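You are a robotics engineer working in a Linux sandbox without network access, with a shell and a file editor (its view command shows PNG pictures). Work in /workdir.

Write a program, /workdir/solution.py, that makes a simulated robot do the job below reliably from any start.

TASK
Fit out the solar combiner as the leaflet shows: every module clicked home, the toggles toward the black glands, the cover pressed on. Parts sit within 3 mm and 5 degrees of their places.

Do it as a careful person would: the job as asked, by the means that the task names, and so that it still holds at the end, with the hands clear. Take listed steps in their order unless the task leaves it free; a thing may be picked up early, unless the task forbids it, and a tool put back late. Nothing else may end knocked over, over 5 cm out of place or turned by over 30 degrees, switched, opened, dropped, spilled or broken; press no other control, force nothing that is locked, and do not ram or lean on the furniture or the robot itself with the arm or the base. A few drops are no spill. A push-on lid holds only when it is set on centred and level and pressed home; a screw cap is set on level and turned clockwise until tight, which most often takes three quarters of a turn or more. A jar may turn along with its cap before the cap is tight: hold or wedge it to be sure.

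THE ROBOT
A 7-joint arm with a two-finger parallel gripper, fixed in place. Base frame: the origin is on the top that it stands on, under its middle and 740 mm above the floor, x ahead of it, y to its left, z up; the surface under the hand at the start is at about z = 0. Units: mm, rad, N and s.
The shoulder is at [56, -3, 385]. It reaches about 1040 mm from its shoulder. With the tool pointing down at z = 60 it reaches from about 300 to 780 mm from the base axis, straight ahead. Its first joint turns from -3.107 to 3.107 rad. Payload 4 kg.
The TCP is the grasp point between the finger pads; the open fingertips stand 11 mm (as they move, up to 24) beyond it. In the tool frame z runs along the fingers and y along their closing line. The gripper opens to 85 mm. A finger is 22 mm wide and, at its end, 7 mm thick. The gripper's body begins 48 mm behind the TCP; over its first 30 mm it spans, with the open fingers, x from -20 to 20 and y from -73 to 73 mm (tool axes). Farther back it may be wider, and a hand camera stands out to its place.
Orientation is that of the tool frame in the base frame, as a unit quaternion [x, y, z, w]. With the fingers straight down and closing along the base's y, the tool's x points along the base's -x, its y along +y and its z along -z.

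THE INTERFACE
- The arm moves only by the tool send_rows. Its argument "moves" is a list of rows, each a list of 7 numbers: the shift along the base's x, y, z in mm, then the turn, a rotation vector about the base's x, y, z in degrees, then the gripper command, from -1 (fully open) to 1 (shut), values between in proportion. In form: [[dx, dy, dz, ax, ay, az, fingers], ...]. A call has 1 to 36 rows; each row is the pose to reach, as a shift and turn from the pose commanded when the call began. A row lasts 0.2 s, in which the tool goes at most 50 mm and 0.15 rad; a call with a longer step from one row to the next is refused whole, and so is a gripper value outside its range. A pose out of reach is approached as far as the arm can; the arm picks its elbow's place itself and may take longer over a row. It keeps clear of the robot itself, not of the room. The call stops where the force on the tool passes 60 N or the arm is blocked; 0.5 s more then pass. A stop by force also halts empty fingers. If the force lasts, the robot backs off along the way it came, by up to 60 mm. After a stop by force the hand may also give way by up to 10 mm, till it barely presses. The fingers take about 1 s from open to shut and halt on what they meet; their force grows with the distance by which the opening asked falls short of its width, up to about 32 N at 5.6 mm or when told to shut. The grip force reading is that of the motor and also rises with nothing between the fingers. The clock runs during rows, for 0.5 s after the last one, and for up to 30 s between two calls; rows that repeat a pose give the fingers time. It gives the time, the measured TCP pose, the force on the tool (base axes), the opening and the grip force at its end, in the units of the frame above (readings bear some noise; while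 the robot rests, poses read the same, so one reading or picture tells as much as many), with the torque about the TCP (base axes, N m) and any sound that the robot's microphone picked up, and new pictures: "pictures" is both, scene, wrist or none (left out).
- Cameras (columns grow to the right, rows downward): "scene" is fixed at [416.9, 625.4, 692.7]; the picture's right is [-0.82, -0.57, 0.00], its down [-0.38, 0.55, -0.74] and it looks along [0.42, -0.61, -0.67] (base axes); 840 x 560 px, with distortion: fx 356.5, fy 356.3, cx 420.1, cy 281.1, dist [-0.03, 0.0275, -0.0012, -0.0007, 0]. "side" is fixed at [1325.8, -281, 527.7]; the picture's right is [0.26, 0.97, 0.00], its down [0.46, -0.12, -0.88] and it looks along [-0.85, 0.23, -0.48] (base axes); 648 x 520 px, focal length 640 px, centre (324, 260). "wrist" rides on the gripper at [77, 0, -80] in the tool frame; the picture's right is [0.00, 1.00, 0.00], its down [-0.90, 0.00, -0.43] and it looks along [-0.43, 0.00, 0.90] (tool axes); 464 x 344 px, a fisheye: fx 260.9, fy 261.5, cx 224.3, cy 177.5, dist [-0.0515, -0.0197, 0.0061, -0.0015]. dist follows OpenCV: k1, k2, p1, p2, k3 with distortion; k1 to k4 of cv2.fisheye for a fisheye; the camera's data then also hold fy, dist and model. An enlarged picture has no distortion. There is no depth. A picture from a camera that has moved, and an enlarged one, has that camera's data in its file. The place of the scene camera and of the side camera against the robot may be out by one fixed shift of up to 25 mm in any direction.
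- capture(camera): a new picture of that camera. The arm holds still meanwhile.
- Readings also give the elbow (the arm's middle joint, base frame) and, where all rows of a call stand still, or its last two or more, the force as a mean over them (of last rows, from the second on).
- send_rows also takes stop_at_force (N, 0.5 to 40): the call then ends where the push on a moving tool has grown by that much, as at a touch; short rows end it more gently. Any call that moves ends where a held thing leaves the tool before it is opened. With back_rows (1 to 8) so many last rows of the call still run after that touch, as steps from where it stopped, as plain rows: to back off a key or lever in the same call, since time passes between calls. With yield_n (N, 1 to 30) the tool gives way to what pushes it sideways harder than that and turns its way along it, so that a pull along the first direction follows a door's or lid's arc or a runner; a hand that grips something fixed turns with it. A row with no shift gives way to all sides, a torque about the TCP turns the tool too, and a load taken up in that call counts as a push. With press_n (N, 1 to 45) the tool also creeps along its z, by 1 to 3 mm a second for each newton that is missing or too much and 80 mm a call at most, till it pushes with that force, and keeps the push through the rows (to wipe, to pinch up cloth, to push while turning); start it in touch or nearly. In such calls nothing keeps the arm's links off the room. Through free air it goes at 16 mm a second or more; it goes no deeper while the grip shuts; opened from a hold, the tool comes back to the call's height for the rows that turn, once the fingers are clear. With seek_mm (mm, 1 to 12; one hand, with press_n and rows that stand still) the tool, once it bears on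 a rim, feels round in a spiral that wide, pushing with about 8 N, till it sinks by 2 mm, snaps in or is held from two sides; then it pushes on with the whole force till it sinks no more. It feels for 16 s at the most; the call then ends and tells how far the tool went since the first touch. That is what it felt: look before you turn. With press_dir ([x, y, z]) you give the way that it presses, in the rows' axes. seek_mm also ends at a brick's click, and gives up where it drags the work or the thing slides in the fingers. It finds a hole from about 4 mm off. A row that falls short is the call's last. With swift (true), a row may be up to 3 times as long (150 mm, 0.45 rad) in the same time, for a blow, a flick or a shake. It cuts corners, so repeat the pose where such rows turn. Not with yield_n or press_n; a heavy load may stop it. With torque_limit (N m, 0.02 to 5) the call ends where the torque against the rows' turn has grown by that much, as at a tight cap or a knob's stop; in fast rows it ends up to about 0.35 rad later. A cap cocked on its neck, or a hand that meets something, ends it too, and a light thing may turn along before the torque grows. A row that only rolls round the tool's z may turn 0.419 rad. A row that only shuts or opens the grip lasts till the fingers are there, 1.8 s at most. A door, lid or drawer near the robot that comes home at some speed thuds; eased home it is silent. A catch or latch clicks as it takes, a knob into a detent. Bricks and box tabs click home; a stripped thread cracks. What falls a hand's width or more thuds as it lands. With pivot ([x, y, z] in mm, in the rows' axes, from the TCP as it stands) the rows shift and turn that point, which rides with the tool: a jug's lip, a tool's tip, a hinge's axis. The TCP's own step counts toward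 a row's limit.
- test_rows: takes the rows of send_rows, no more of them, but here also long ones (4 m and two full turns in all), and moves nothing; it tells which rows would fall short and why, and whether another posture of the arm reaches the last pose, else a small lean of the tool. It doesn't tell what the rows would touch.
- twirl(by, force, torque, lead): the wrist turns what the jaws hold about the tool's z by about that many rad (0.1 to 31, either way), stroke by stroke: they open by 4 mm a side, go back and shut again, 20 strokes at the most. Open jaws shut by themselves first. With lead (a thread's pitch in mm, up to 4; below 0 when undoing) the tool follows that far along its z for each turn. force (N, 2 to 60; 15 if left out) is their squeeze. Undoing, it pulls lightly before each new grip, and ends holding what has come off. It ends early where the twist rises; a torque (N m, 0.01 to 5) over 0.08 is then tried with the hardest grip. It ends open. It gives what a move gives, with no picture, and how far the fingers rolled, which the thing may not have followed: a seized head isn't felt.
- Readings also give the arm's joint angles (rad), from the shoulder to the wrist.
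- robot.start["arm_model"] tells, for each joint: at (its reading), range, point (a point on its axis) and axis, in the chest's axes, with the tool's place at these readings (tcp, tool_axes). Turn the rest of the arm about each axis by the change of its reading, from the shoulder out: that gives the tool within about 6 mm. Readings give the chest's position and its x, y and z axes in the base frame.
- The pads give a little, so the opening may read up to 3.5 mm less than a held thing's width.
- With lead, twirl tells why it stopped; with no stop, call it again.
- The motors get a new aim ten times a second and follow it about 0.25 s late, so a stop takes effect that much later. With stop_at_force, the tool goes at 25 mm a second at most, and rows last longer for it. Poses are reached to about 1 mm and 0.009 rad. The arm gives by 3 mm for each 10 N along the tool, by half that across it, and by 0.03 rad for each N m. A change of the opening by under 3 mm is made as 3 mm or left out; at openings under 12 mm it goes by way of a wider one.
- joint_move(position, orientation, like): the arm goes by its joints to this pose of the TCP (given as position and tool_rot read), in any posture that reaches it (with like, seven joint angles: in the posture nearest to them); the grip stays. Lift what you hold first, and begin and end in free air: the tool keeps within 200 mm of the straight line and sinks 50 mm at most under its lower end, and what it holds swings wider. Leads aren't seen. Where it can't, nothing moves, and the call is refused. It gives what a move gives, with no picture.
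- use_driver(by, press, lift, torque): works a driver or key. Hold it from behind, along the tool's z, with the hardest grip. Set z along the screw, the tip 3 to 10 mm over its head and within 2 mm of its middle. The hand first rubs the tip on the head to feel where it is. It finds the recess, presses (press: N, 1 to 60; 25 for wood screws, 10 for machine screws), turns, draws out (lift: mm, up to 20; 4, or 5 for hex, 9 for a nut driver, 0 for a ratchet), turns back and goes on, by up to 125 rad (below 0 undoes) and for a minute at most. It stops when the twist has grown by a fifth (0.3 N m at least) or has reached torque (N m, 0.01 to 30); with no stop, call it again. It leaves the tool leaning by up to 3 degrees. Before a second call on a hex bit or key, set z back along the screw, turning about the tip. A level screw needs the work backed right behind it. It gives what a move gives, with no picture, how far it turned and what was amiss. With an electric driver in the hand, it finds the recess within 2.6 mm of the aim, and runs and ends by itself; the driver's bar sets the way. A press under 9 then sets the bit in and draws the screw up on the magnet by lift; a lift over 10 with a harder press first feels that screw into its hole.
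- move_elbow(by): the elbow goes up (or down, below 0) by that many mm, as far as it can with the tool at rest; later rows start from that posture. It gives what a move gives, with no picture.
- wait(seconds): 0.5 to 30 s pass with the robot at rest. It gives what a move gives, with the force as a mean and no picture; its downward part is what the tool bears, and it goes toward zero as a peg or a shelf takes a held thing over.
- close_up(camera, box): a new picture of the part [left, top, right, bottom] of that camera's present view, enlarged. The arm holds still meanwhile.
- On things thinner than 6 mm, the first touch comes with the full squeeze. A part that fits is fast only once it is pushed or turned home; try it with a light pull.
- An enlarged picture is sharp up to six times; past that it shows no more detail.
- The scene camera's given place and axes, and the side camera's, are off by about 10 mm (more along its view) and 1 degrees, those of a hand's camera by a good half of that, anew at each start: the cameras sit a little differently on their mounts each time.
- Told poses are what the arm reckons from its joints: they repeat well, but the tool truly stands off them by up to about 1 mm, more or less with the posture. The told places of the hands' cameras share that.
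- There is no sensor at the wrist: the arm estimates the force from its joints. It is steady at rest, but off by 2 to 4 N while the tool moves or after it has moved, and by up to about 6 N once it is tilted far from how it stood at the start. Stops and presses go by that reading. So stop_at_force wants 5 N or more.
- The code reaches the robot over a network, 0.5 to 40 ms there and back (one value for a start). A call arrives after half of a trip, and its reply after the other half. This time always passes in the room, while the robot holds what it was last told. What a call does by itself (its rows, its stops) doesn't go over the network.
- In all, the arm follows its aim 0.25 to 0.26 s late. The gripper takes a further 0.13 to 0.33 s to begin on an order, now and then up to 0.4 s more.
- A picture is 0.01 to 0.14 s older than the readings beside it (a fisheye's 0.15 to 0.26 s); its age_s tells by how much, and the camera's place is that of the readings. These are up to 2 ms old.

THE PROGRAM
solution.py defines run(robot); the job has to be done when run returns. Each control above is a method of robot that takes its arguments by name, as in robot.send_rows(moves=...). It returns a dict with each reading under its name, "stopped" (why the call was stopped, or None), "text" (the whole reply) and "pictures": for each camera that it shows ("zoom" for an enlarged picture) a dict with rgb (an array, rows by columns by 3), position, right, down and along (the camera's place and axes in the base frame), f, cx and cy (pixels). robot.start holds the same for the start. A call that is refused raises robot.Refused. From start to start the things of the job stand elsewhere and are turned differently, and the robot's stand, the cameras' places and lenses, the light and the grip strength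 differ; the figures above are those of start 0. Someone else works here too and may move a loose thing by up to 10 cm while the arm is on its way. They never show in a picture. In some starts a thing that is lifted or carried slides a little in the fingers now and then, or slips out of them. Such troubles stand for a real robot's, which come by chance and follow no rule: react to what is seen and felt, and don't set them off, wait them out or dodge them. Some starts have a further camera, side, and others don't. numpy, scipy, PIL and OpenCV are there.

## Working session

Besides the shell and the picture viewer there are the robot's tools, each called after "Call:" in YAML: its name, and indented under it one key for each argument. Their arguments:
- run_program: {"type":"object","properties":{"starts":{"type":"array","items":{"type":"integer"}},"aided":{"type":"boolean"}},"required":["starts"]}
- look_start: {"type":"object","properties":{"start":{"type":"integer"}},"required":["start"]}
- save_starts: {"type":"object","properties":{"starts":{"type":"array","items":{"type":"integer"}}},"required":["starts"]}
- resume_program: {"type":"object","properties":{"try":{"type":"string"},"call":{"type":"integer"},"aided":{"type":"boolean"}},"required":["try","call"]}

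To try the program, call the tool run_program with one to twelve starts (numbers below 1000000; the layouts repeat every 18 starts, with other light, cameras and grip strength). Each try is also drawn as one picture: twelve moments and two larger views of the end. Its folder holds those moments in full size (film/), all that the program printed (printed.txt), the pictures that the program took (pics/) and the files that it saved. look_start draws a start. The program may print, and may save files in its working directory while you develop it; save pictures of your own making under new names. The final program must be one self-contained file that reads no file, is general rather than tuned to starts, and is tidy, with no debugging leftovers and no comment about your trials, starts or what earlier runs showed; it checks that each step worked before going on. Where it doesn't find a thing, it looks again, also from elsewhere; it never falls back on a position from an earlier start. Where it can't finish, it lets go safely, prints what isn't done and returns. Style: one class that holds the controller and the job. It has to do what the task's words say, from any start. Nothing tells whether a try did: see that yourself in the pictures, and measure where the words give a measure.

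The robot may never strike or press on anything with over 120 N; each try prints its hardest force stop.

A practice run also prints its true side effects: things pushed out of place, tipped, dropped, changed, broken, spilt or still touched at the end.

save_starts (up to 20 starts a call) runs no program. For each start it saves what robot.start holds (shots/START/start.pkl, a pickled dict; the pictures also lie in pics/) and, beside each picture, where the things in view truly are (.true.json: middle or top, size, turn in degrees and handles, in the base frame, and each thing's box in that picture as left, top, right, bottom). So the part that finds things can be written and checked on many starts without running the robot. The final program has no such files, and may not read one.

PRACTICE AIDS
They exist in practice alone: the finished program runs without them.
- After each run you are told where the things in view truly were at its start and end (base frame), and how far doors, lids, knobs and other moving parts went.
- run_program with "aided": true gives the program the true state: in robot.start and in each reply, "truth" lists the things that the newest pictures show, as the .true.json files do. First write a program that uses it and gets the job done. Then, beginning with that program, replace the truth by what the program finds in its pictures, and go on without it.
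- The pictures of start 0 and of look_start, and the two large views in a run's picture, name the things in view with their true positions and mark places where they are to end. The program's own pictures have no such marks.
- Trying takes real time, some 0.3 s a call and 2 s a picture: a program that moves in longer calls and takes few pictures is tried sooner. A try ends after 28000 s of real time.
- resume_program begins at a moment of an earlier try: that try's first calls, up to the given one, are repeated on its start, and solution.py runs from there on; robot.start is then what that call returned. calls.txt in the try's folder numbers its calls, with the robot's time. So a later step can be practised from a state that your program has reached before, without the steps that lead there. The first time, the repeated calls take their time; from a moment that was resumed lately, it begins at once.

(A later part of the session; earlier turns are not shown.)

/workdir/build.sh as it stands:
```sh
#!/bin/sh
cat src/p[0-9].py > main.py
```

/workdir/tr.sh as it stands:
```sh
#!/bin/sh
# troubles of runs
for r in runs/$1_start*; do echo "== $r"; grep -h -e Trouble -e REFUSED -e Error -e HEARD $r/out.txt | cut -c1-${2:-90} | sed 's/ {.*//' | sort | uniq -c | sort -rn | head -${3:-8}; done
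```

Call:
run_program:
  starts: [306,207,305,204]
  aided: true

```text
start 306: the program ran to its end; ended at 1437 s after 952 calls; force stops 0; side effects: none; picture: runs/059_start306/film.png
truly, at the start (base frame, mm): string breaker middle [694.0, -57.0, 36.0], turned 139.0 degrees; string breaker middle [767.0, -79.0, 36.0], turned 155.0 degrees; string breaker middle [683.0, -270.0, 36.0], turned 119.0 degrees; string breaker middle [841.0, -169.0, 36.0], turned 112.0 degrees; main isolator middle [723.0, -346.0, 18.0], turned -42.0 degrees; surge base middle [574.0, -226.0, 18.0], turned 77.0 degrees; surge cartridge middle [443.0, -109.0, 9.0], turned -140.0 degrees; surge cartridge middle [357.0, 91.0, 9.0], turned -54.0 degrees; end stop middle [297.0, 149.0, 5.0], turned -161.0 degrees; clear cover middle [496.0, 224.0, 39.0], turned -110.0 degrees; leaflet middle [315.0, -278.0, 133.0], turned 127.0 degrees
truly, at the end (base frame, mm): string breaker middle [547.0, -59.0, 43.0], turned 135.0 degrees; string breaker middle [560.0, -72.0, 43.0], turned 135.0 degrees; string breaker middle [535.0, -47.0, 43.0], turned 135.0 degrees; string breaker middle [522.0, -34.0, 43.0], turned 135.0 degrees; main isolator middle [503.0, -15.0, 43.0], turned 135.0 degrees; surge base middle [477.0, 11.0, 30.0], turned 135.0 degrees; surge cartridge middle [470.0, 17.0, 51.0], turned 135.0 degrees; surge cartridge middle [484.0, 4.0, 51.0], turned 135.0 degrees; end stop middle [461.0, 27.0, 24.0], turned -45.0 degrees; clear cover middle [513.0, -25.0, 65.0], turned 135.0 degrees; leaflet middle [315.0, -278.0, 133.0], turned 127.0 degrees
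done seated 10 picks 25 troubles 7 cpu 41 wall 571

start 207: the program ran to its end; ended at 1905 s after 1228 calls; force stops 0; side effects: none; picture: runs/059_start207/film.png
truly, at the start (base frame, mm): string breaker middle [617.0, 214.0, 36.0], turned -159.0 degrees; string breaker middle [671.0, 216.0, 36.0], turned -176.0 degrees; string breaker middle [760.0, 165.0, 36.0], turned 157.0 degrees; string breaker middle [825.0, 355.0, 36.0], turned -152.0 degrees; main isolator middle [872.0, 126.0, 18.0], turned -51.0 degrees; surge base middle [699.0, 396.0, 18.0], turned 75.0 degrees; surge cartridge middle [283.0, 364.0, 9.0], turned 137.0 degrees; surge cartridge middle [593.0, 388.0, 9.0], turned -5.0 degrees; end stop middle [508.0, 413.0, 5.0], turned 89.0 degrees; clear cover middle [261.0, 174.0, 39.0], turned -174.0 degrees; leaflet middle [505.0, -83.0, 133.0], turned 172.0 degrees
truly, at the end (base frame, mm): string breaker middle [547.0, 245.0, 43.0], turned -180.0 degrees; string breaker middle [493.0, 245.0, 43.0], turned -180.0 degrees; string breaker middle [529.0, 245.0, 43.0], turned -180.0 degrees; string breaker middle [511.0, 245.0, 43.0], turned 180.0 degrees; main isolator middle [466.0, 245.0, 43.0], turned -180.0 degrees; surge base middle [430.0, 245.0, 30.0], turned 180.0 degrees; surge cartridge middle [421.0, 245.0, 51.0], turned 180.0 degrees; surge cartridge middle [439.0, 245.0, 51.0], turned 180.0 degrees; end stop middle [407.0, 245.0, 24.0], turned 180.0 degrees; clear cover middle [480.0, 245.0, 65.0], turned -180.0 degrees; leaflet middle [505.0, -83.0, 133.0], turned 172.0 degrees
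done seated 10 picks 31 troubles 15 cpu 90 wall 812

start 305: the program ran to its end; ended at 1962 s after 1241 calls; force stops 0; side effects: none; picture: runs/059_start305/film.png
truly, at the start (base frame, mm): string breaker middle [617.0, 314.0, 36.0], turned -139.0 degrees; string breaker middle [684.0, 333.0, 36.0], turned 177.0 degrees; string breaker middle [726.0, 323.0, 36.0], turned -180.0 degrees; string breaker middle [800.0, 197.0, 36.0], turned -146.0 degrees; main isolator middle [686.0, 138.0, 18.0], turned 32.0 degrees; surge base middle [460.0, 114.0, 18.0], turned -121.0 degrees; surge cartridge middle [548.0, 398.0, 9.0], turned 70.0 degrees; surge cartridge middle [321.0, 439.0, 9.0], turned 121.0 degrees; end stop middle [101.0, 269.0, 5.0], turned 8.0 degrees; clear cover middle [287.0, 138.0, 39.0], turned 98.0 degrees; leaflet middle [440.0, -93.0, 133.0], turned 177.0 degrees
truly, at the end (base frame, mm): string breaker middle [529.0, 245.0, 43.0], turned 180.0 degrees; string breaker middle [547.0, 245.0, 43.0], turned 180.0 degrees; string breaker middle [511.0, 245.0, 43.0], turned 180.0 degrees; string breaker middle [493.0, 245.0, 43.0], turned 180.0 degrees; main isolator middle [466.0, 245.0, 43.0], turned 180.0 degrees; surge base middle [430.0, 245.0, 30.0], turned 180.0 degrees; surge cartridge middle [439.0, 245.0, 51.0], turned 0.0 degrees; surge cartridge middle [421.0, 245.0, 50.0], turned 0.0 degrees; end stop middle [407.0, 245.0, 24.0], turned 0.0 degrees; clear cover middle [480.0, 245.0, 65.0], turned -180.0 degrees; leaflet middle [440.0, -93.0, 133.0], turned 177.0 degrees
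done seated 10 picks 33 troubles 10 cpu 101 wall 804

start 204: the program ran to its end; ended at 1289 s after 849 calls; force stops 0; side effects: none; picture: runs/059_start204/film.png
truly, at the start (base frame, mm): string breaker middle [321.0, 310.0, 36.0], turned 110.0 degrees; string breaker middle [196.0, 301.0, 36.0], turned 107.0 degrees; string breaker middle [263.0, 246.0, 36.0], turned 75.0 degrees; string breaker middle [246.0, 185.0, 36.0], turned 93.0 degrees; main isolator middle [-1.0, 471.0, 18.0], turned -71.0 degrees; surge base middle [103.0, 353.0, 18.0], turned -160.0 degrees; surge cartridge middle [362.0, 588.0, 9.0], turned -41.0 degrees; surge cartridge middle [363.0, 435.0, 9.0], turned 167.0 degrees; end stop middle [244.0, 780.0, 5.0], turned -15.0 degrees; clear cover middle [80.0, 744.0, 39.0], turned 56.0 degrees; leaflet middle [-198.0, 471.0, 133.0], turned 90.0 degrees
truly, at the end (base frame, mm): string breaker middle [195.0, 403.0, 43.0], turned 90.0 degrees; string breaker middle [195.0, 439.0, 43.0], turned 90.0 degrees; string breaker middle [195.0, 421.0, 43.0], turned 90.0 degrees; string breaker middle [195.0, 457.0, 43.0], turned 90.0 degrees; main isolator middle [195.0, 484.0, 43.0], turned 90.0 degrees; surge base middle [195.0, 520.0, 30.0], turned 90.0 degrees; surge cartridge middle [195.0, 511.0, 51.0], turned -90.0 degrees; surge cartridge middle [195.0, 528.0, 51.0], turned -90.0 degrees; end stop middle [195.0, 543.0, 24.0], turned -90.0 degrees; clear cover middle [195.0, 470.0, 65.0], turned 90.0 degrees; leaflet middle [-198.0, 471.0, 133.0], turned 90.0 degrees
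done seated 10 picks 22 troubles 3 cpu 43 wall 519
```

```bash
cd /workdir && ./build.sh && wc -l main.py && ./tr.sh 059 | head -60; grep -h -e DETOUR -e REFUSED -e "stop " runs/059*/out.txt | head -40
```

```text
1874 main.py
== runs/059_start204
      1 Trouble: the hand did not get through (stopped in row 3: the held thing left the tool; the
      1 Trouble: the hand did not get through (stopped in row 1: the force on the tool changed by 
      1 Trouble: the breaker has moved in the fingers.
== runs/059_start207
      5 Trouble: the cover has moved in the fingers.
      3 Trouble: the breaker has moved in the fingers.
      2 Trouble: the breaker did not get down to the table.
      1 Trouble: the hand did not get through (stopped in row 3: the held thing left the tool; the
      1 Trouble: the hand did not get through (stopped in row 1: the held thing left the tool; the
      1 Trouble: the cover is not where it was.
      1 Trouble: the breaker did not click home.
      1 Trouble: the arm did not get there (the held thing left the tool; the commanded pose is no
== runs/059_start305
     48 REFUSED joint_move it found no way there; nothing moved
      5 Trouble: the arm did not get there (the held thing left the tool; the commanded pose is no
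      3    HEARD joint_move thud
      2 Trouble: the hand did not get through (None).
      1 Trouble: the hand did not get through (stopped in row 2: the held thing left the tool; the
      1 Trouble: the cover has moved in the fingers.
      1 Trouble: the breaker has moved in the fingers.
== runs/059_start306
      2 Trouble: the cartridge has moved in the fingers.
      1 Trouble: the hand did not get through (stopped in row 3: the held thing left the tool; the
      1 Trouble: the hand did not get through (stopped in row 1: the held thing left the tool; the
      1 Trouble: the end stop has moved in the fingers.
      1 Trouble: the cartridge slipped out.
      1 Trouble: the breaker has moved in the fingers.
      1    HEARD joint_move thud
[163 237s]    stop stopped in row 10: the force on the tool changed by as much as was asked; the commanded pose now lies on the row's line, as far along as the tool got 
[263 378s]    stop stopped in row 9: the force on the tool changed by as much as was asked; the commanded pose now lies on the row's line, as far along as the tool got 
[280 411s]    stop stopped in row 3: the held thing left the tool; the commanded pose is now the measured one 
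[351 510s]    stop stopped in row 3: the force on the tool changed by as much as was asked; the commanded pose now lies on the row's line, as far along as the tool got 
[384 560s]    stop stopped in row 9: the force on the tool changed by as much as was asked; the commanded pose now lies on the row's line, as far along as the tool got 
[456 668s]    stop stopped in row 10: the force on the tool changed by as much as was asked; the commanded pose now lies on the row's line, as far along as the tool got 
[534 796s]    stop stopped in row 10: the force on the tool changed by as much as was asked; the commanded pose now lies on the row's line, as far along as the tool got 
[630 943s]    stop stopped in row 10: the force on the tool changed by as much as was asked; the commanded pose now lies on the row's line, as far along as the tool got 
[663 993s]    stop stopped in row 10: the force on the tool changed by as much as was asked; the commanded pose now lies on the row's line, as far along as the tool got 
[698 1053s]    stop stopped in row 10: the force on the tool changed by as much as was asked; the commanded pose now lies on the row's line, as far along as the tool got 
[160 232s]    stop stopped in row 8: the force on the tool changed by as much as was asked; the commanded pose now lies on the row's line, as far along as the tool got 
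[173 252s]    stop stopped in row 8: the force on the tool changed by as much as was asked; the commanded pose now lies on the row's line, as far along as the tool got 
[183 267s]    stop stopped in row 1: the held thing left the tool; the commanded pose is now the measured one 
[273 399s]    stop stopped in row 3: the held thing left the tool; the commanded pose is now the measured one 
[305 456s]    stop stopped in row 10: the force on the tool changed by as much as was asked; the commanded pose now lies on the row's line, as far along as the tool got 
[377 570s]    stop stopped in row 10: the force on the tool changed by as much as was asked; the commanded pose now lies on the row's line, as far along as the tool got 
[412 633s]    stop stopped in row 10: the force on the tool changed by as much as was asked; the commanded pose now lies on the row's line, as far along as the tool got 
[454 693s]    stop stopped in row 10: the force on the tool changed by as much as was asked; the commanded pose now lies on the row's line, as far along as the tool got 
[626 958s]    stop stopped in row 10: the force on the tool changed by as much as was asked; the commanded pose now lies on the row's line, as far along as the tool got 
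[698 1068s]    stop stopped in row 10: the force on the tool changed by as much as was asked; the commanded pose now lies on the row's line, as far along as the tool got 
[848 1306s]    stop stopped in row 10: the force on the tool changed by as much as was asked; the commanded pose now lies on the row's line, as far along as the tool got 
[924 1423s]    stop stopped in row 10: the force on the tool changed by as much as was asked; the commanded pose now lies on the row's line, as far along as the tool got 
[1180 1829s]    stop stopped in row 10: the force on the tool changed by as much as was asked; the commanded pose now lies on the row's line, as far along as the tool got 
[55 93s] DETOUR 2.0 1.1 [0.44, 0.77, -0.02, 0.98, -0.16, 1.35, 1.32] [0.66, 0.5, 0.0, 1.46, -0.18, 1.22, 1.85] 0.02 False
[96 153s]    stop stopped in row 9: the force on the tool changed by as much as was asked; the commanded pose now lies on the row's line, as far along as the tool got 
[197 309s]    stop stopped in row 10: the force on the tool changed by as much as was asked; the commanded pose now lies on the row's line, as far along as the tool got 
[293 465s]    stop stopped in row 10: the force on the tool changed by as much as was asked; the commanded pose now lies on the row's line, as far along as the tool got 
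[314 505s]    stop stopped in row 2: the held thing left the tool; the commanded pose is now the measured one 
REFUSED joint_move it found no way there; nothing moved {'position': [175.09, 403.87, 134.56], 'like': [0.77, 0.89, 0.0, 1.93, -1.01, 0.92, -0.4], 'orientation': [0.89, -0.23, -0.37, -0.1]} from [1.323, 0.237, -0.024, 2.159, -0.002, 0.571, 0.052] [139.2, 357.7, 258.7]
REFUSED joint_move it found no way there; nothing moved {'position': [76.86, 438.86, 134.7], 'like': [2.04, 0.88, 0.0, 1.95, 1.12, 0.88, -2.74], 'orientation': [0.91, 0.14, 0.38, -0.06]} from [1.538, 0.682, 0.012, 1.944, 1.115, 0.876, -2.731] [291.5, 416.6, 215.3]
REFUSED joint_move it found no way there; nothing moved {'position': [76.86, 438.86, 134.7], 'like': [2.04, 0.88, 0.0, 1.95, 1.12, 0.88, -2.74], 'orientation': [0.91, 0.14, 0.38, -0.06]} from [1.772, 0.771, 0.017, 1.946, 1.115, 0.873, -2.73] [193.9, 442.3, 178.3]
REFUSED joint_move it found no way there; nothing moved {'position': [76.86, 438.86, 134.7], 'like': [2.04, 0.88, 0.0, 1.95, 1.12, 0.88, -2.74], 'orientation': [0.91, 0.14, 0.38, -0.06]} from [1.897, 0.824, 0.014, 1.943, 1.114, 0.88, -2.728] [140.5, 445.5, 158.4]
REFUSED joint_move it found no way there; nothing moved {'position': [112.07, 443.94, 147.61], 'like': [1.96, 0.85, 0.01, 1.94, 1.12, 0.88, -2.73], 'orientation': [0.92, 0.09, 0.38, -0.05]} from [1.897, 0.824, 0.014, 1.943, 1.114, 0.88, -2.728] [140.5, 445.5, 158.4]
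[407 662s] DETOUR 1.0 0.0 [1.9, 0.82, 0.01, 1.94, 1.11, 0.88, -2.73] [1.96, 0.85, 0.01, 1.94, 1.12, 0.88, -2.73] 0.04 False
REFUSED joint_move it found no way there; nothing moved {'position': [76.86, 438.86, 134.7], 'like': [2.04, 0.88, 0.0, 1.95, 1.12, 0.88, -2.74], 'orientation': [0.91, 0.14, 0.38, -0.06]} from [1.93, 0.852, -0.035, 1.939, 1.134, 0.909, -2.742] [112.1, 443.6, 147.2]
[412 670s]    stop out of reach, approached as far as the arm can: row 4 (row 4: the arm would meet the robot's body; short by 11.0 mm and 0.0 rad) 
REFUSED joint_move it found no way there; nothing moved {'position': [75.66, 438.73, 134.43], 'like': [2.05, 0.88, 0.0, 1.95, 1.12, 0.88, -2.74], 'orientation': [0.91, 0.14, 0.38, -0.06]} from [1.874, 0.941, -0.379, 1.974, 1.251, 1.147, -2.939] [48.5, 408.1, 127.3]
REFUSED joint_move it found no way there; nothing moved {'position': [61.96, 419.64, 124.98], 'like': [1.95, 0.91, -0.21, 1.96, 1.19, 1.03, -2.85], 'orientation': [0.91, 0.14, 0.38, -0.05]} from [1.874, 0.941, -0.379, 1.974, 1.251, 1.147, -2.939] [48.5, 408.1, 127.3]
REFUSED joint_move it found no way there; nothing moved {'position': [54.63, 414.07, 123.56], 'like': [1.91, 0.93, -0.3, 1.97, 1.22, 1.09, -2.9], 'orientation': [0.91, 0.14, 0.38, -0.05]} from [1.874, 0.941, -0.379, 1.974, 1.251, 1.147, -2.939] [48.5, 408.1, 127.3]
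REFUSED joint_move it found no way there; nothing moved {'position': [54.63, 414.07, 123.56], 'like': [1.91, 0.93, -0.3, 1.97, 1.22, 1.09, -2.9], 'orientation': [0.91, 0.14, 0.38, -0.05]} from [1.899, 0.942, -0.328, 1.967, 1.244, 1.108, -2.925] [51.3, 411.9, 123.2]
```

```bash
cd /workdir && sed -n 1,420p main.py
```

```text
"""Fits out the solar combiner: breakers, isolator, surge base, cartridges, end stop and cover.

Lengths are in mm and forces in N. A pose is a 4x4 matrix, in the robot's base frame unless said
otherwise. The frame of the box, and of each part as it sits in the box, has x along the rail
toward the end stop, y away from the glands and z up, from the middle of its underside.
"""
import itertools
from collections import Counter
from contextlib import suppress
from dataclasses import dataclass
from functools import lru_cache
from types import SimpleNamespace

import cv2
import numpy as np
from scipy.fft import irfft2, next_fast_len, rfft2
from scipy.ndimage import uniform_filter
from scipy.optimize import least_squares
from scipy.spatial.transform import Rotation

UP = np.array([0.0, 0.0, 1.0])


# ---------------------------------------------------------------- poses

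def frame(axes=np.eye(3), origin=(0, 0, 0)):
    pose = np.eye(4)
    pose[:3, :3], pose[:3, 3] = axes, origin
    return pose


def shift(x=0.0, y=0.0, z=0.0):
    return frame(origin=(x, y, z))


def turn(x=0.0, y=0.0, z=0.0):
    """A turn by a rotation vector in degrees."""
    return frame(cv2.Rodrigues(np.radians([x, y, z]))[0])


def about_z(angle):
    c, s = np.cos(angle), np.sin(angle)
    return np.array([[c, -s, 0], [s, c, 0], [0, 0, 1]])


def about_y(angle):
    c, s = np.cos(angle), np.sin(angle)
    return np.array([[c, 0, s], [0, 1, 0], [-s, 0, c]])


def twist(values):
    """A pose from a shift and a rotation vector in degrees."""
    return shift(*values[:3]) @ turn(*values[3:])


def inv(pose):
    return frame(pose[:3, :3].T, -pose[:3, :3].T @ pose[:3, 3])


def apply(pose, points):
    return np.asarray(points, float) @ pose[:3, :3].T + pose[:3, 3]


def rotvec(axes):
    return Rotation.from_matrix(axes).as_rotvec(degrees=True)


def near(first, second, distance, angle):
    """Whether two poses differ by less than a distance and an angle in degrees."""
    return bool(np.linalg.norm(first[:3, 3] - second[:3, 3]) < distance
                and np.sum(first[:3, :3] * second[:3, :3]) > 1 + 2 * np.cos(np.radians(angle)))


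def unit(vector):
    return vector / np.linalg.norm(vector, axis=-1, keepdims=True)


def wrap(angle):
    return (angle + np.pi) % (2 * np.pi) - np.pi


def heading(vector):
    return np.degrees(np.arctan2(vector[1], vector[0]))


# ---------------------------------------------------------------- shapes

def blocks(*rows):
    """Rows of (x0, x1, y0, y1, z0, z1) as an array of low and high corners."""
    return np.array([row[:6] for row in rows], float).reshape(-1, 3, 2).transpose(0, 2, 1)


def pair(x0, x1, y0, y1, *rest):
    return [(x0, x1, y0, y1, *rest), (x0, x1, -y1, -y0, *rest)]


def module(half, toggle, colour):
    return [*pair(-half, half, 17.85, 40, 0, 5, 'white'), (-half, half, -40, 40, 5, 44, 'white'),
            (-half, half, -22.5, 22.5, 44, 64, 'white'), (-toggle, toggle, -17, -7, 64, 70.7, colour)]


SHAPES = {
    'box': [(-98, 98, -68, 68, 0, 5.1, 'case'), *pair(-98, 98, 61.1, 68, 5.1, 25.2, 'case'),
            (91.1, 98, -61.1, 61.1, 5.1, 25.2, 'case'), (-98, -91.1, -61.1, 61.1, 5.1, 25.2, 'case'),
            *pair(-94.3, 94.3, 61.1, 64.2, 25.2, 31.5, 'case'),
            (91.1, 94.3, -61.1, 61.1, 25.2, 31.5, 'case'), (-94.3, -91.1, -61.1, 61.1, 25.2, 31.5, 'case'),
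            (-76.2, 87.7, -17.2, 17.2, 5.1, 11.9, 'case'), (-75.3, 84.05, 44, 58.15, 5.1, 5.2, 'label'),
            *pair(98, 113.9, 36.3, 53.8, 0, 3.4, 'case'), *pair(-113.9, -98, 36.3, 53.8, 0, 3.4, 'case'),
            (-84.8, -76.2, -22.3, 22.3, 5.1, 39.7, 'black'),
            *[(x - 8, x + 8, -85, -68, 5, 21, 'gland') for x in (-66, -33, 0, 33, 66)]],
    'breaker': module(8.8, 5.7, 'blue'),
    'isolator': module(17.8, 14.1, 'red'),
    'surge base': [*pair(-17.8, 17.8, 17.85, 40, 0, 5, 'slate'), (-17.8, 17.8, -40, 40, 5, 22, 'slate'),
                   *pair(-17.8, 17.8, 23, 40, 22, 44, 'slate')],
    'cartridge': [(-8.85, 8.85, -22.5, 22.5, 0, 42, 'orange'), (-5, 5, -4, 4, 42, 42.1, 'green')],
    'end stop': [*pair(-4.5, 4.5, 17.8, 22.5, 0, 5, 'yellow'), (-4.5, 4.5, -22.5, 22.5, 5, 33, 'yellow')],
    'cover': [(-98, 98, -68, 68, 0, 63, 'glass'), (-25, 25, -7, 7, 63, 77, 'handle')],
    'leaflet foot': [(-250, 250, -50, 50, -1, 0, 'table'), (-210, 210, 0, 50, 0, 1, 'white')],
}
BLOCKS = {kind: blocks(*rows) for kind, rows in SHAPES.items()}
COVER_SHELL = blocks(*pair(-98, 98, 65, 68, 0, 63), (-98, -95, -68, 68, 0, 63), (95, 98, -68, 68, 0, 63),
                     (-98, 98, -68, 68, 60, 63))
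COLOURS = {kind: np.array([row[6] for row in rows]) for kind, rows in SHAPES.items()}
CORNERS = np.array(list(itertools.product((0, 1), repeat=3)))
RESTS = {'upright': turn(), 'left': turn(y=-90), 'right': turn(y=90),
         'front': turn(x=-90), 'back': turn(x=90), 'over': turn(x=180)}

ONE_WAY_ROUND = ('breaker', 'isolator')
QUARTER_TURNS = Rotation.create_group('O').as_matrix()


@dataclass(eq=False)
class Part:
    """A part, how well it last matched a picture, and whether its toggle or window has been seen."""
    kind: str
    pose: np.ndarray
    merit: float = 1.0
    marked: bool = False
    inspected: bool = False

    @property
    def centre(self):
        return apply(self.pose, middle(self.kind))

    @property
    def astray(self):
        """Whether it leans, or lies on something other than the table."""
        return abs(self.pose[2, :3]).max() < np.cos(np.radians(3)) or lowest(self.kind, self.pose) > 3


def opaque(kind):
    return BLOCKS[kind][COLOURS[kind] != 'glass']


def corners(parts):
    return parts[:, None, 0] + CORNERS * (parts[:, None, 1] - parts[:, None, 0])


@lru_cache(maxsize=None)
def middle(kind):
    return (BLOCKS[kind][:, 0].min(0) + BLOCKS[kind][:, 1].max(0)) / 2


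def lowest(kind, pose):
    return apply(pose, corners(BLOCKS[kind]))[..., 2].min()


@lru_cache(maxsize=None)
def height(kind, rest):
    """How high the middle of a part is in a rest."""
    return -lowest(kind, RESTS[rest] @ shift(*-middle(kind)))


def resting(kind, rest, yaw, spot):
    """The pose of a part that rests on the table with its middle over the spot."""
    return frame(about_z(np.radians(yaw)), (spot[0], spot[1], height(kind, rest))) @ RESTS[rest] @ shift(*-middle(kind))


def rest_of(pose):
    return max(RESTS, key=lambda rest: RESTS[rest][2, :3] @ pose[2, :3])


def alike(kind, pose):
    """The poses in which a part looks and fits the same."""
    return [pose] if kind in ONE_WAY_ROUND else [pose, pose @ turn(z=180)]


def placed(parts, pose):
    """Blocks at a pose, as rows of middle, half size and axes."""
    axes = np.broadcast_to(pose[:3, :3].ravel(), (len(parts), 9))
    return np.c_[apply(pose, parts.mean(1)), (parts[:, 1] - parts[:, 0]) / 2, axes]


TABLE = placed(blocks((-2000, 2000, -2000, 2000, -100, 0)), np.eye(4))


def inside(points, parts):
    return ((points[..., None, :] > parts[:, 0]) & (points[..., None, :] < parts[:, 1])).all(-1).any(-1)


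def clearance(first, second, limit=40.0):
    """The gap between two sets of placed blocks by separating axes, up to the limit."""
    axes = second[:, 6:].reshape(-1, 3, 3)
    offset = first[:, None, :3] - second[None, :, :3]
    outside = np.maximum(abs(np.einsum('abi,bij->abj', offset, axes)) - second[None, :, 3:6], 0)
    i, j = np.nonzero(np.linalg.norm(outside, axis=2) - np.linalg.norm(first[:, None, 3:6], axis=2) < limit)
    if len(i) == 0:
        return limit
    a, b = first[i, 6:].reshape(-1, 3, 3).transpose(0, 2, 1), axes[j].transpose(0, 2, 1)
    tests = np.concatenate([a, b, np.cross(a[:, :, None], b[:, None]).reshape(-1, 9, 3)], axis=1)
    gaps = (abs(tests @ offset[i, j][..., None]) - abs(tests @ a.transpose(0, 2, 1)) @ first[i, 3:6, None]
            - abs(tests @ b.transpose(0, 2, 1)) @ second[j, 3:6, None])[..., 0]
    size = np.linalg.norm(tests, axis=2)
    return min(limit, np.where(size > 0.01, gaps / np.maximum(size, 0.01), -np.inf).max(1).min())


# ---------------------------------------------------------------- the robot

SHOULDER = np.array([60.0, 0.0, 384.8])
UPPER_ARM, FOREARM, HAND = 420.8, 314.3, 309.5
JOINT_LIMITS = np.array([2.9, 2.1, 2.9, 2.48, 2.6, 1.98, 2.9])
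FULLY_OPEN = 85.0
STAND = blocks((-105, 121, -133, 216, 69, 101), (-110, 115, -100, 100, 0, 69), (-105, -30, 130, 205, 101, 1200),
               *[(10, 110, -50, 50, z, z + 85) for z in range(101, 440, 85)])
DOWN = frame(np.diag([1.0, -1.0, -1.0]))
HAND_BODY = blocks((-38, 38, -42, 42, -110, -48), (-20, 20, -73, 73, -78, -48), (38, 97, -20, 20, -116, -73),
                   (-54, -28, -30, 30, -119, -78), (-47, 47, -47, 47, -355, -110), (0, 82, -47, 47, -165, -135))


def fingertip(width):
    """How far the fingertips stand beyond the TCP at an opening."""
    return np.sqrt(57.5 ** 2 - (width / 2 - 5.7) ** 2) - 33


def fingers(narrow, wide):
    """The room that pads and links take, in the tool frame, between two openings."""
    far, near = fingertip(narrow), fingertip(wide)
    return blocks(*pair(-11, 11, narrow / 2, wide / 2 + 7.5, near - 20, far),
                  *pair(-13, 13, narrow / 2, wide / 2 + 15, near - 38, far - 20),
                  *pair(-20, 20, narrow / 2, wide / 2 + 30, -48, far - 37),
                  *pair(-20, 20, 0.4 * narrow, wide / 2, -48, near - 52), (-20, 20, -wide / 2, wide / 2, -60, -45))


def links(q):
    """Poses of the upper arm (at the shoulder), the forearm (at the elbow) and the tool."""
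    upper = about_z(q[0]) @ about_y(q[1])
    fore = upper @ about_z(-q[2]) @ about_y(q[3])
    tool = fore @ about_z(-q[4]) @ about_y(q[5]) @ about_z(np.pi - q[6])
    elbow = SHOULDER + UPPER_ARM * upper[:, 2]
    return (frame(upper, SHOULDER), frame(fore, elbow),
            frame(tool, elbow + FOREARM * fore[:, 2] + HAND * tool[:, 2]))


def posture(tool):
    """Joint angles that put the tool at a pose with the elbow as upright as may be, or None."""
    reach = tool[:3, 3] - HAND * tool[:3, 2] - SHOULDER
    length = np.linalg.norm(reach)
    if not 255 < length < 730:
        return None
    along = reach / length
    up = unit(UP - along * along[2])
    side = unit(np.array([along[1], -along[0], 0]))
    flat = np.arctan(tool[:3, 2] @ side / (tool[:3, 2] @ up + 1e-9))
    foot = (UPPER_ARM ** 2 - FOREARM ** 2 + length ** 2) / (2 * length)
    for swivel in (0, np.clip(flat, -0.3, 0.3), 0.3, -0.3, 0.6, -0.6):
        elbow = foot * along + np.sqrt(UPPER_ARM ** 2 - foot ** 2) * (up * np.cos(swivel) + side * np.sin(swivel))
        q1, q2 = np.arctan2(elbow[1], elbow[0]), np.arccos(elbow[2] / UPPER_ARM)
        if elbow[:2] @ reach[:2] < 0:
            q1, q2 = wrap(q1 + np.pi), -q2
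        upper = about_z(q1) @ about_y(q2)
        fore = upper.T @ (reach - elbow) / FOREARM
        q3, q4 = -np.arctan2(fore[1], fore[0]), np.arccos(min(fore[2], 1))
        hand = (upper @ about_z(-q3) @ about_y(q4)).T @ tool[:3, :3]
        q5, q6 = -np.arctan2(hand[1, 2], hand[0, 2]), np.arccos(min(hand[2, 2], 1))
        q7 = np.pi - np.arctan2(hand[2, 1], -hand[2, 0])
        if abs(q5) > 2:
            q5, q6, q7 = q5 + np.pi, -q6, q7 + np.pi
        q = wrap(np.array([q1, q2, q3, q4, q5, q6, q7]))
        if (abs(q) < JOINT_LIMITS).all() and (abs(q6) > 0.2 or swivel == flat):
            return q
    return None



def steered(q, target):
    """The posture with the same bend of the wrist that brings the TCP nearest to a target."""
    arm, bounds = [0, 1, 3], ([-JOINT_LIMITS[0], 0, 0.2], JOINT_LIMITS[[0, 1, 3]])

    def changed(angles):
        return q + (angles - q[arm]) @ np.eye(7)[arm]

    return changed(least_squares(lambda angles: links(changed(angles))[2][:3, 3] - target, np.clip(q[arm], *bounds),
                                 bounds=bounds, xtol=1e-3).x)


def level_way(start, end, level):
    """Postures between two others by which the TCP keeps to the straight line, but not below a level."""
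    count = 2 + int(abs(end - start).max() / 0.8)
    line = np.linspace(links(start)[2][:3, 3], links(end)[2][:3, 3], count)
    stops = enumerate(zip(np.linspace(start, end, count), line))
    return [steered(q, [x, y, max(z, level)]) for k, (q, (x, y, z)) in stops if 0 < k < count - 1 or z < level - 5]

# ---------------------------------------------------------------- pictures

MARKS = ('blue', 'red', 'green')
SMALL_MARKS = {'blue': 10.0, 'red': 10.0, 'green': 10.0, 'handle': 8.0, 'gland': 4.0}
ROUNDING = {'case': 0.5, 'label': 0.5, 'handle': 2.0, 'glass': 0.0, 'green': 0.0}
SURE_MATCH, GOOD_MATCH, FAIR_MATCH = 0.7, 0.6, 0.42
EITHER_WAY = ('upright', 'left', 'front', 'over')
RESTS_TO_TRY = {'breaker': tuple(RESTS)[:5], 'isolator': tuple(RESTS)[:5], 'surge base': EITHER_WAY,
                'cartridge': EITHER_WAY, 'end stop': EITHER_WAY, 'cover': ('upright',)}
KINDS_BY_COLOUR = {'vivid': ('cartridge', 'end stop'), 'white': ('breaker', 'isolator', 'surge base'),
                   'dark': ('surge base', 'cover')}
LOOKALIKES = {'breaker': [turn(z=180)], 'isolator': [turn(z=180)], 'cartridge': [turn(x=90), turn(x=180), turn(x=-90)]}
MAP_OF = {'handle': 'dark', 'gland': 'dark', 'black': 'dark', 'orange': 'vivid', 'yellow': 'vivid', 'slate': 'case',
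          'label': 'case'}


def make_view(picture):
    axes = Rotation.from_matrix(np.c_[picture['right'], picture['down'], picture['along']]).as_matrix()
    pose = frame(axes, picture['position'])
    return SimpleNamespace(image=cv2.GaussianBlur(picture['rgb'].astype(np.float32), (0, 0), 0.7),
                           pose=pose, told=pose, f=picture['f'], centre=np.array([picture['cx'], picture['cy']]),
                           size=np.array(picture['rgb'].shape[1::-1]), screens=[], maps=None, riddles=[])


def project(view, points):
    local = apply(inv(view.pose), points)
    return view.centre + view.f * local[..., :2] / np.maximum(local[..., 2:], 1.0)


def ground(view, pixels, height):
    """Where the rays through these pixels meet a level plane."""
    pixels = np.atleast_2d(pixels)
    rays = np.c_[(pixels - view.centre) / view.f, np.ones(len(pixels))] @ view.pose[:3, :3].T
    return view.pose[:3, 3] + rays * (height - view.pose[2, 3]) / np.minimum(rays[:, 2:], -0.05)


def outline(view, parts, pose, image=None, values=itertools.repeat(1)):
    """Paints the blocks, in their order, as the view sees them."""
    image = np.zeros(view.size[::-1], np.uint8) if image is None else image
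    points = apply(pose, corners(parts))
    ahead = ((points - view.pose[:3, 3]) @ view.pose[:3, 2]).min(1) > 10
    for pixels, shown, value in zip(project(view, points), ahead, values):
        if shown:
            cv2.fillConvexPoly(image, cv2.convexHull(np.round(pixels * 16).astype(np.int32)), int(value), shift=4)
    return image


def paint(view, kind, pose):
    """For each colour of a part, where the view should show it."""
    parts, colours = BLOCKS[kind], COLOURS[kind]
    names = list(dict.fromkeys(colours))
    facing = apply(inv(pose), view.pose[:3, 3])[2] > parts[:, 0, 2]
    order = np.argsort(np.where(colours == names[0], 1, 2 * facing), kind='stable')
    labels = outline(view, parts[order], pose, values=[names.index(c) + 1 for c in colours[order]])
    return {name: labels == k + 1 for k, name in enumerate(names) if name != 'glass'}


def ramp(values, low, high):
    return np.clip((values - low) / (high - low), 0, 1)


def colour_maps(view):
    """How much each pixel looks like each colour (0 to 1), judged against the table around it."""
    if view.maps is None:
        log = np.log(view.image + 8)
        features = np.dstack([log[..., 1] - log[..., 0], log[..., 1] - log[..., 2], log[..., 1]])
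        small = cv2.resize(features, (58, 58), interpolation=cv2.INTER_AREA)
        plausible = (small[..., 1] > -0.15) & (small[..., 2] > np.percentile(small[..., 2], 75) - 0.9)
        table = plausible & (small[..., 0] > np.percentile(small[..., 0][plausible], 85) - 0.1)
        for _ in range(3):
            weight = cv2.GaussianBlur(table.astype(np.float32), (0, 0), 7)[..., None]
            level = cv2.GaussianBlur(small * table[..., None], (0, 0), 7)
            level = (level + 0.01 * np.median(small[table], axis=0)) / (weight + 0.01)
            table = plausible & (small[..., 0] > level[..., 0] - 0.05) & (small[..., 2] > level[..., 2] - 0.4)
        teal, warm, light = cv2.split(features - cv2.resize(level, tuple(view.size)))
        bare = ramp(teal, -0.045, -0.105)
        plain = ramp(warm, 0.35, 0.2) * ramp(warm, -0.3, -0.15) * ramp(teal, -0.6, -0.45)
        dark = ramp(light, -0.25, -0.6) * ramp(teal, 0.05, -0.05) * ramp(warm, 0.45, 0.3)
        vivid = ramp(warm, 0.15, 0.28)
        reddish = ramp(-features[..., 0] / np.maximum(warm, 0.1), 0.2, 0.45)
        view.maps = {
            'table': (1 - bare) * (1 - dark) * (1 - vivid) * ramp(warm, -0.3, -0.15),
            'white': bare * plain * ramp(light, -1.0, -0.6),
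            'dark': np.maximum(dark, bare * plain * ramp(light, -0.05, -0.25)),
            'case': np.maximum(bare, dark),
            'slate': np.maximum(dark, bare * plain * ramp(light, 0.15, -0.15)),
            'vivid': vivid * np.maximum(bare, 1 - dark),
            'orange': vivid * reddish,
            'yellow': vivid * (1 - reddish),
            'blue': ramp(warm, -0.15, -0.3),
            'red': ramp(teal, -0.45, -0.65) * ramp(warm, 0.45, 0.3),
            'green': vivid * ramp(teal, -0.1, 0.0),
        }
    return view.maps


def gains(view):
    """The colour maps as votes from -1 to 1; pixels behind the view's screens cast none."""
    free = np.ones(view.size[::-1], np.float32)
    for parts, pose in view.screens:
        free[outline(view, parts, pose) > 0] = 0
    return {name: (2 * value - 1).astype(np.float32) * free for name, value in colour_maps(view).items()}


def from_above(view, maps, point, span, step):
    """The maps as a camera at the same place would see them looking straight down at a point."""
    count = int(2 * span / step) | 1
    top = SimpleNamespace(pose=frame(np.diag([1.0, -1.0, -1.0]), view.pose[:3, 3]), size=np.array([count, count]),
                          f=(view.pose[2, 3] - point[2]) / step, centre=np.zeros(2))
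    top.centre = count // 2 - project(top, point)
    pixels = np.stack(np.meshgrid(np.arange(count), np.arange(count)), axis=-1).reshape(-1, 2)
    source = project(view, ground(top, pixels, point[2])).astype(np.float32).reshape(count, count, 2)
    return top, {name: cv2.remap(value, source, None, cv2.INTER_LINEAR) for name, value in maps.items()}


def match(view, votes, kind, rests, point, span, step, yaws, ring=0):
    """Tries a part at every place within span of a point; gives (score, pose) for each rest and yaw, best first."""
    radius = 0.62 * np.linalg.norm(opaque(kind)[:, 1].max(0) - opaque(kind)[:, 0].min(0)) + ring + 8
```

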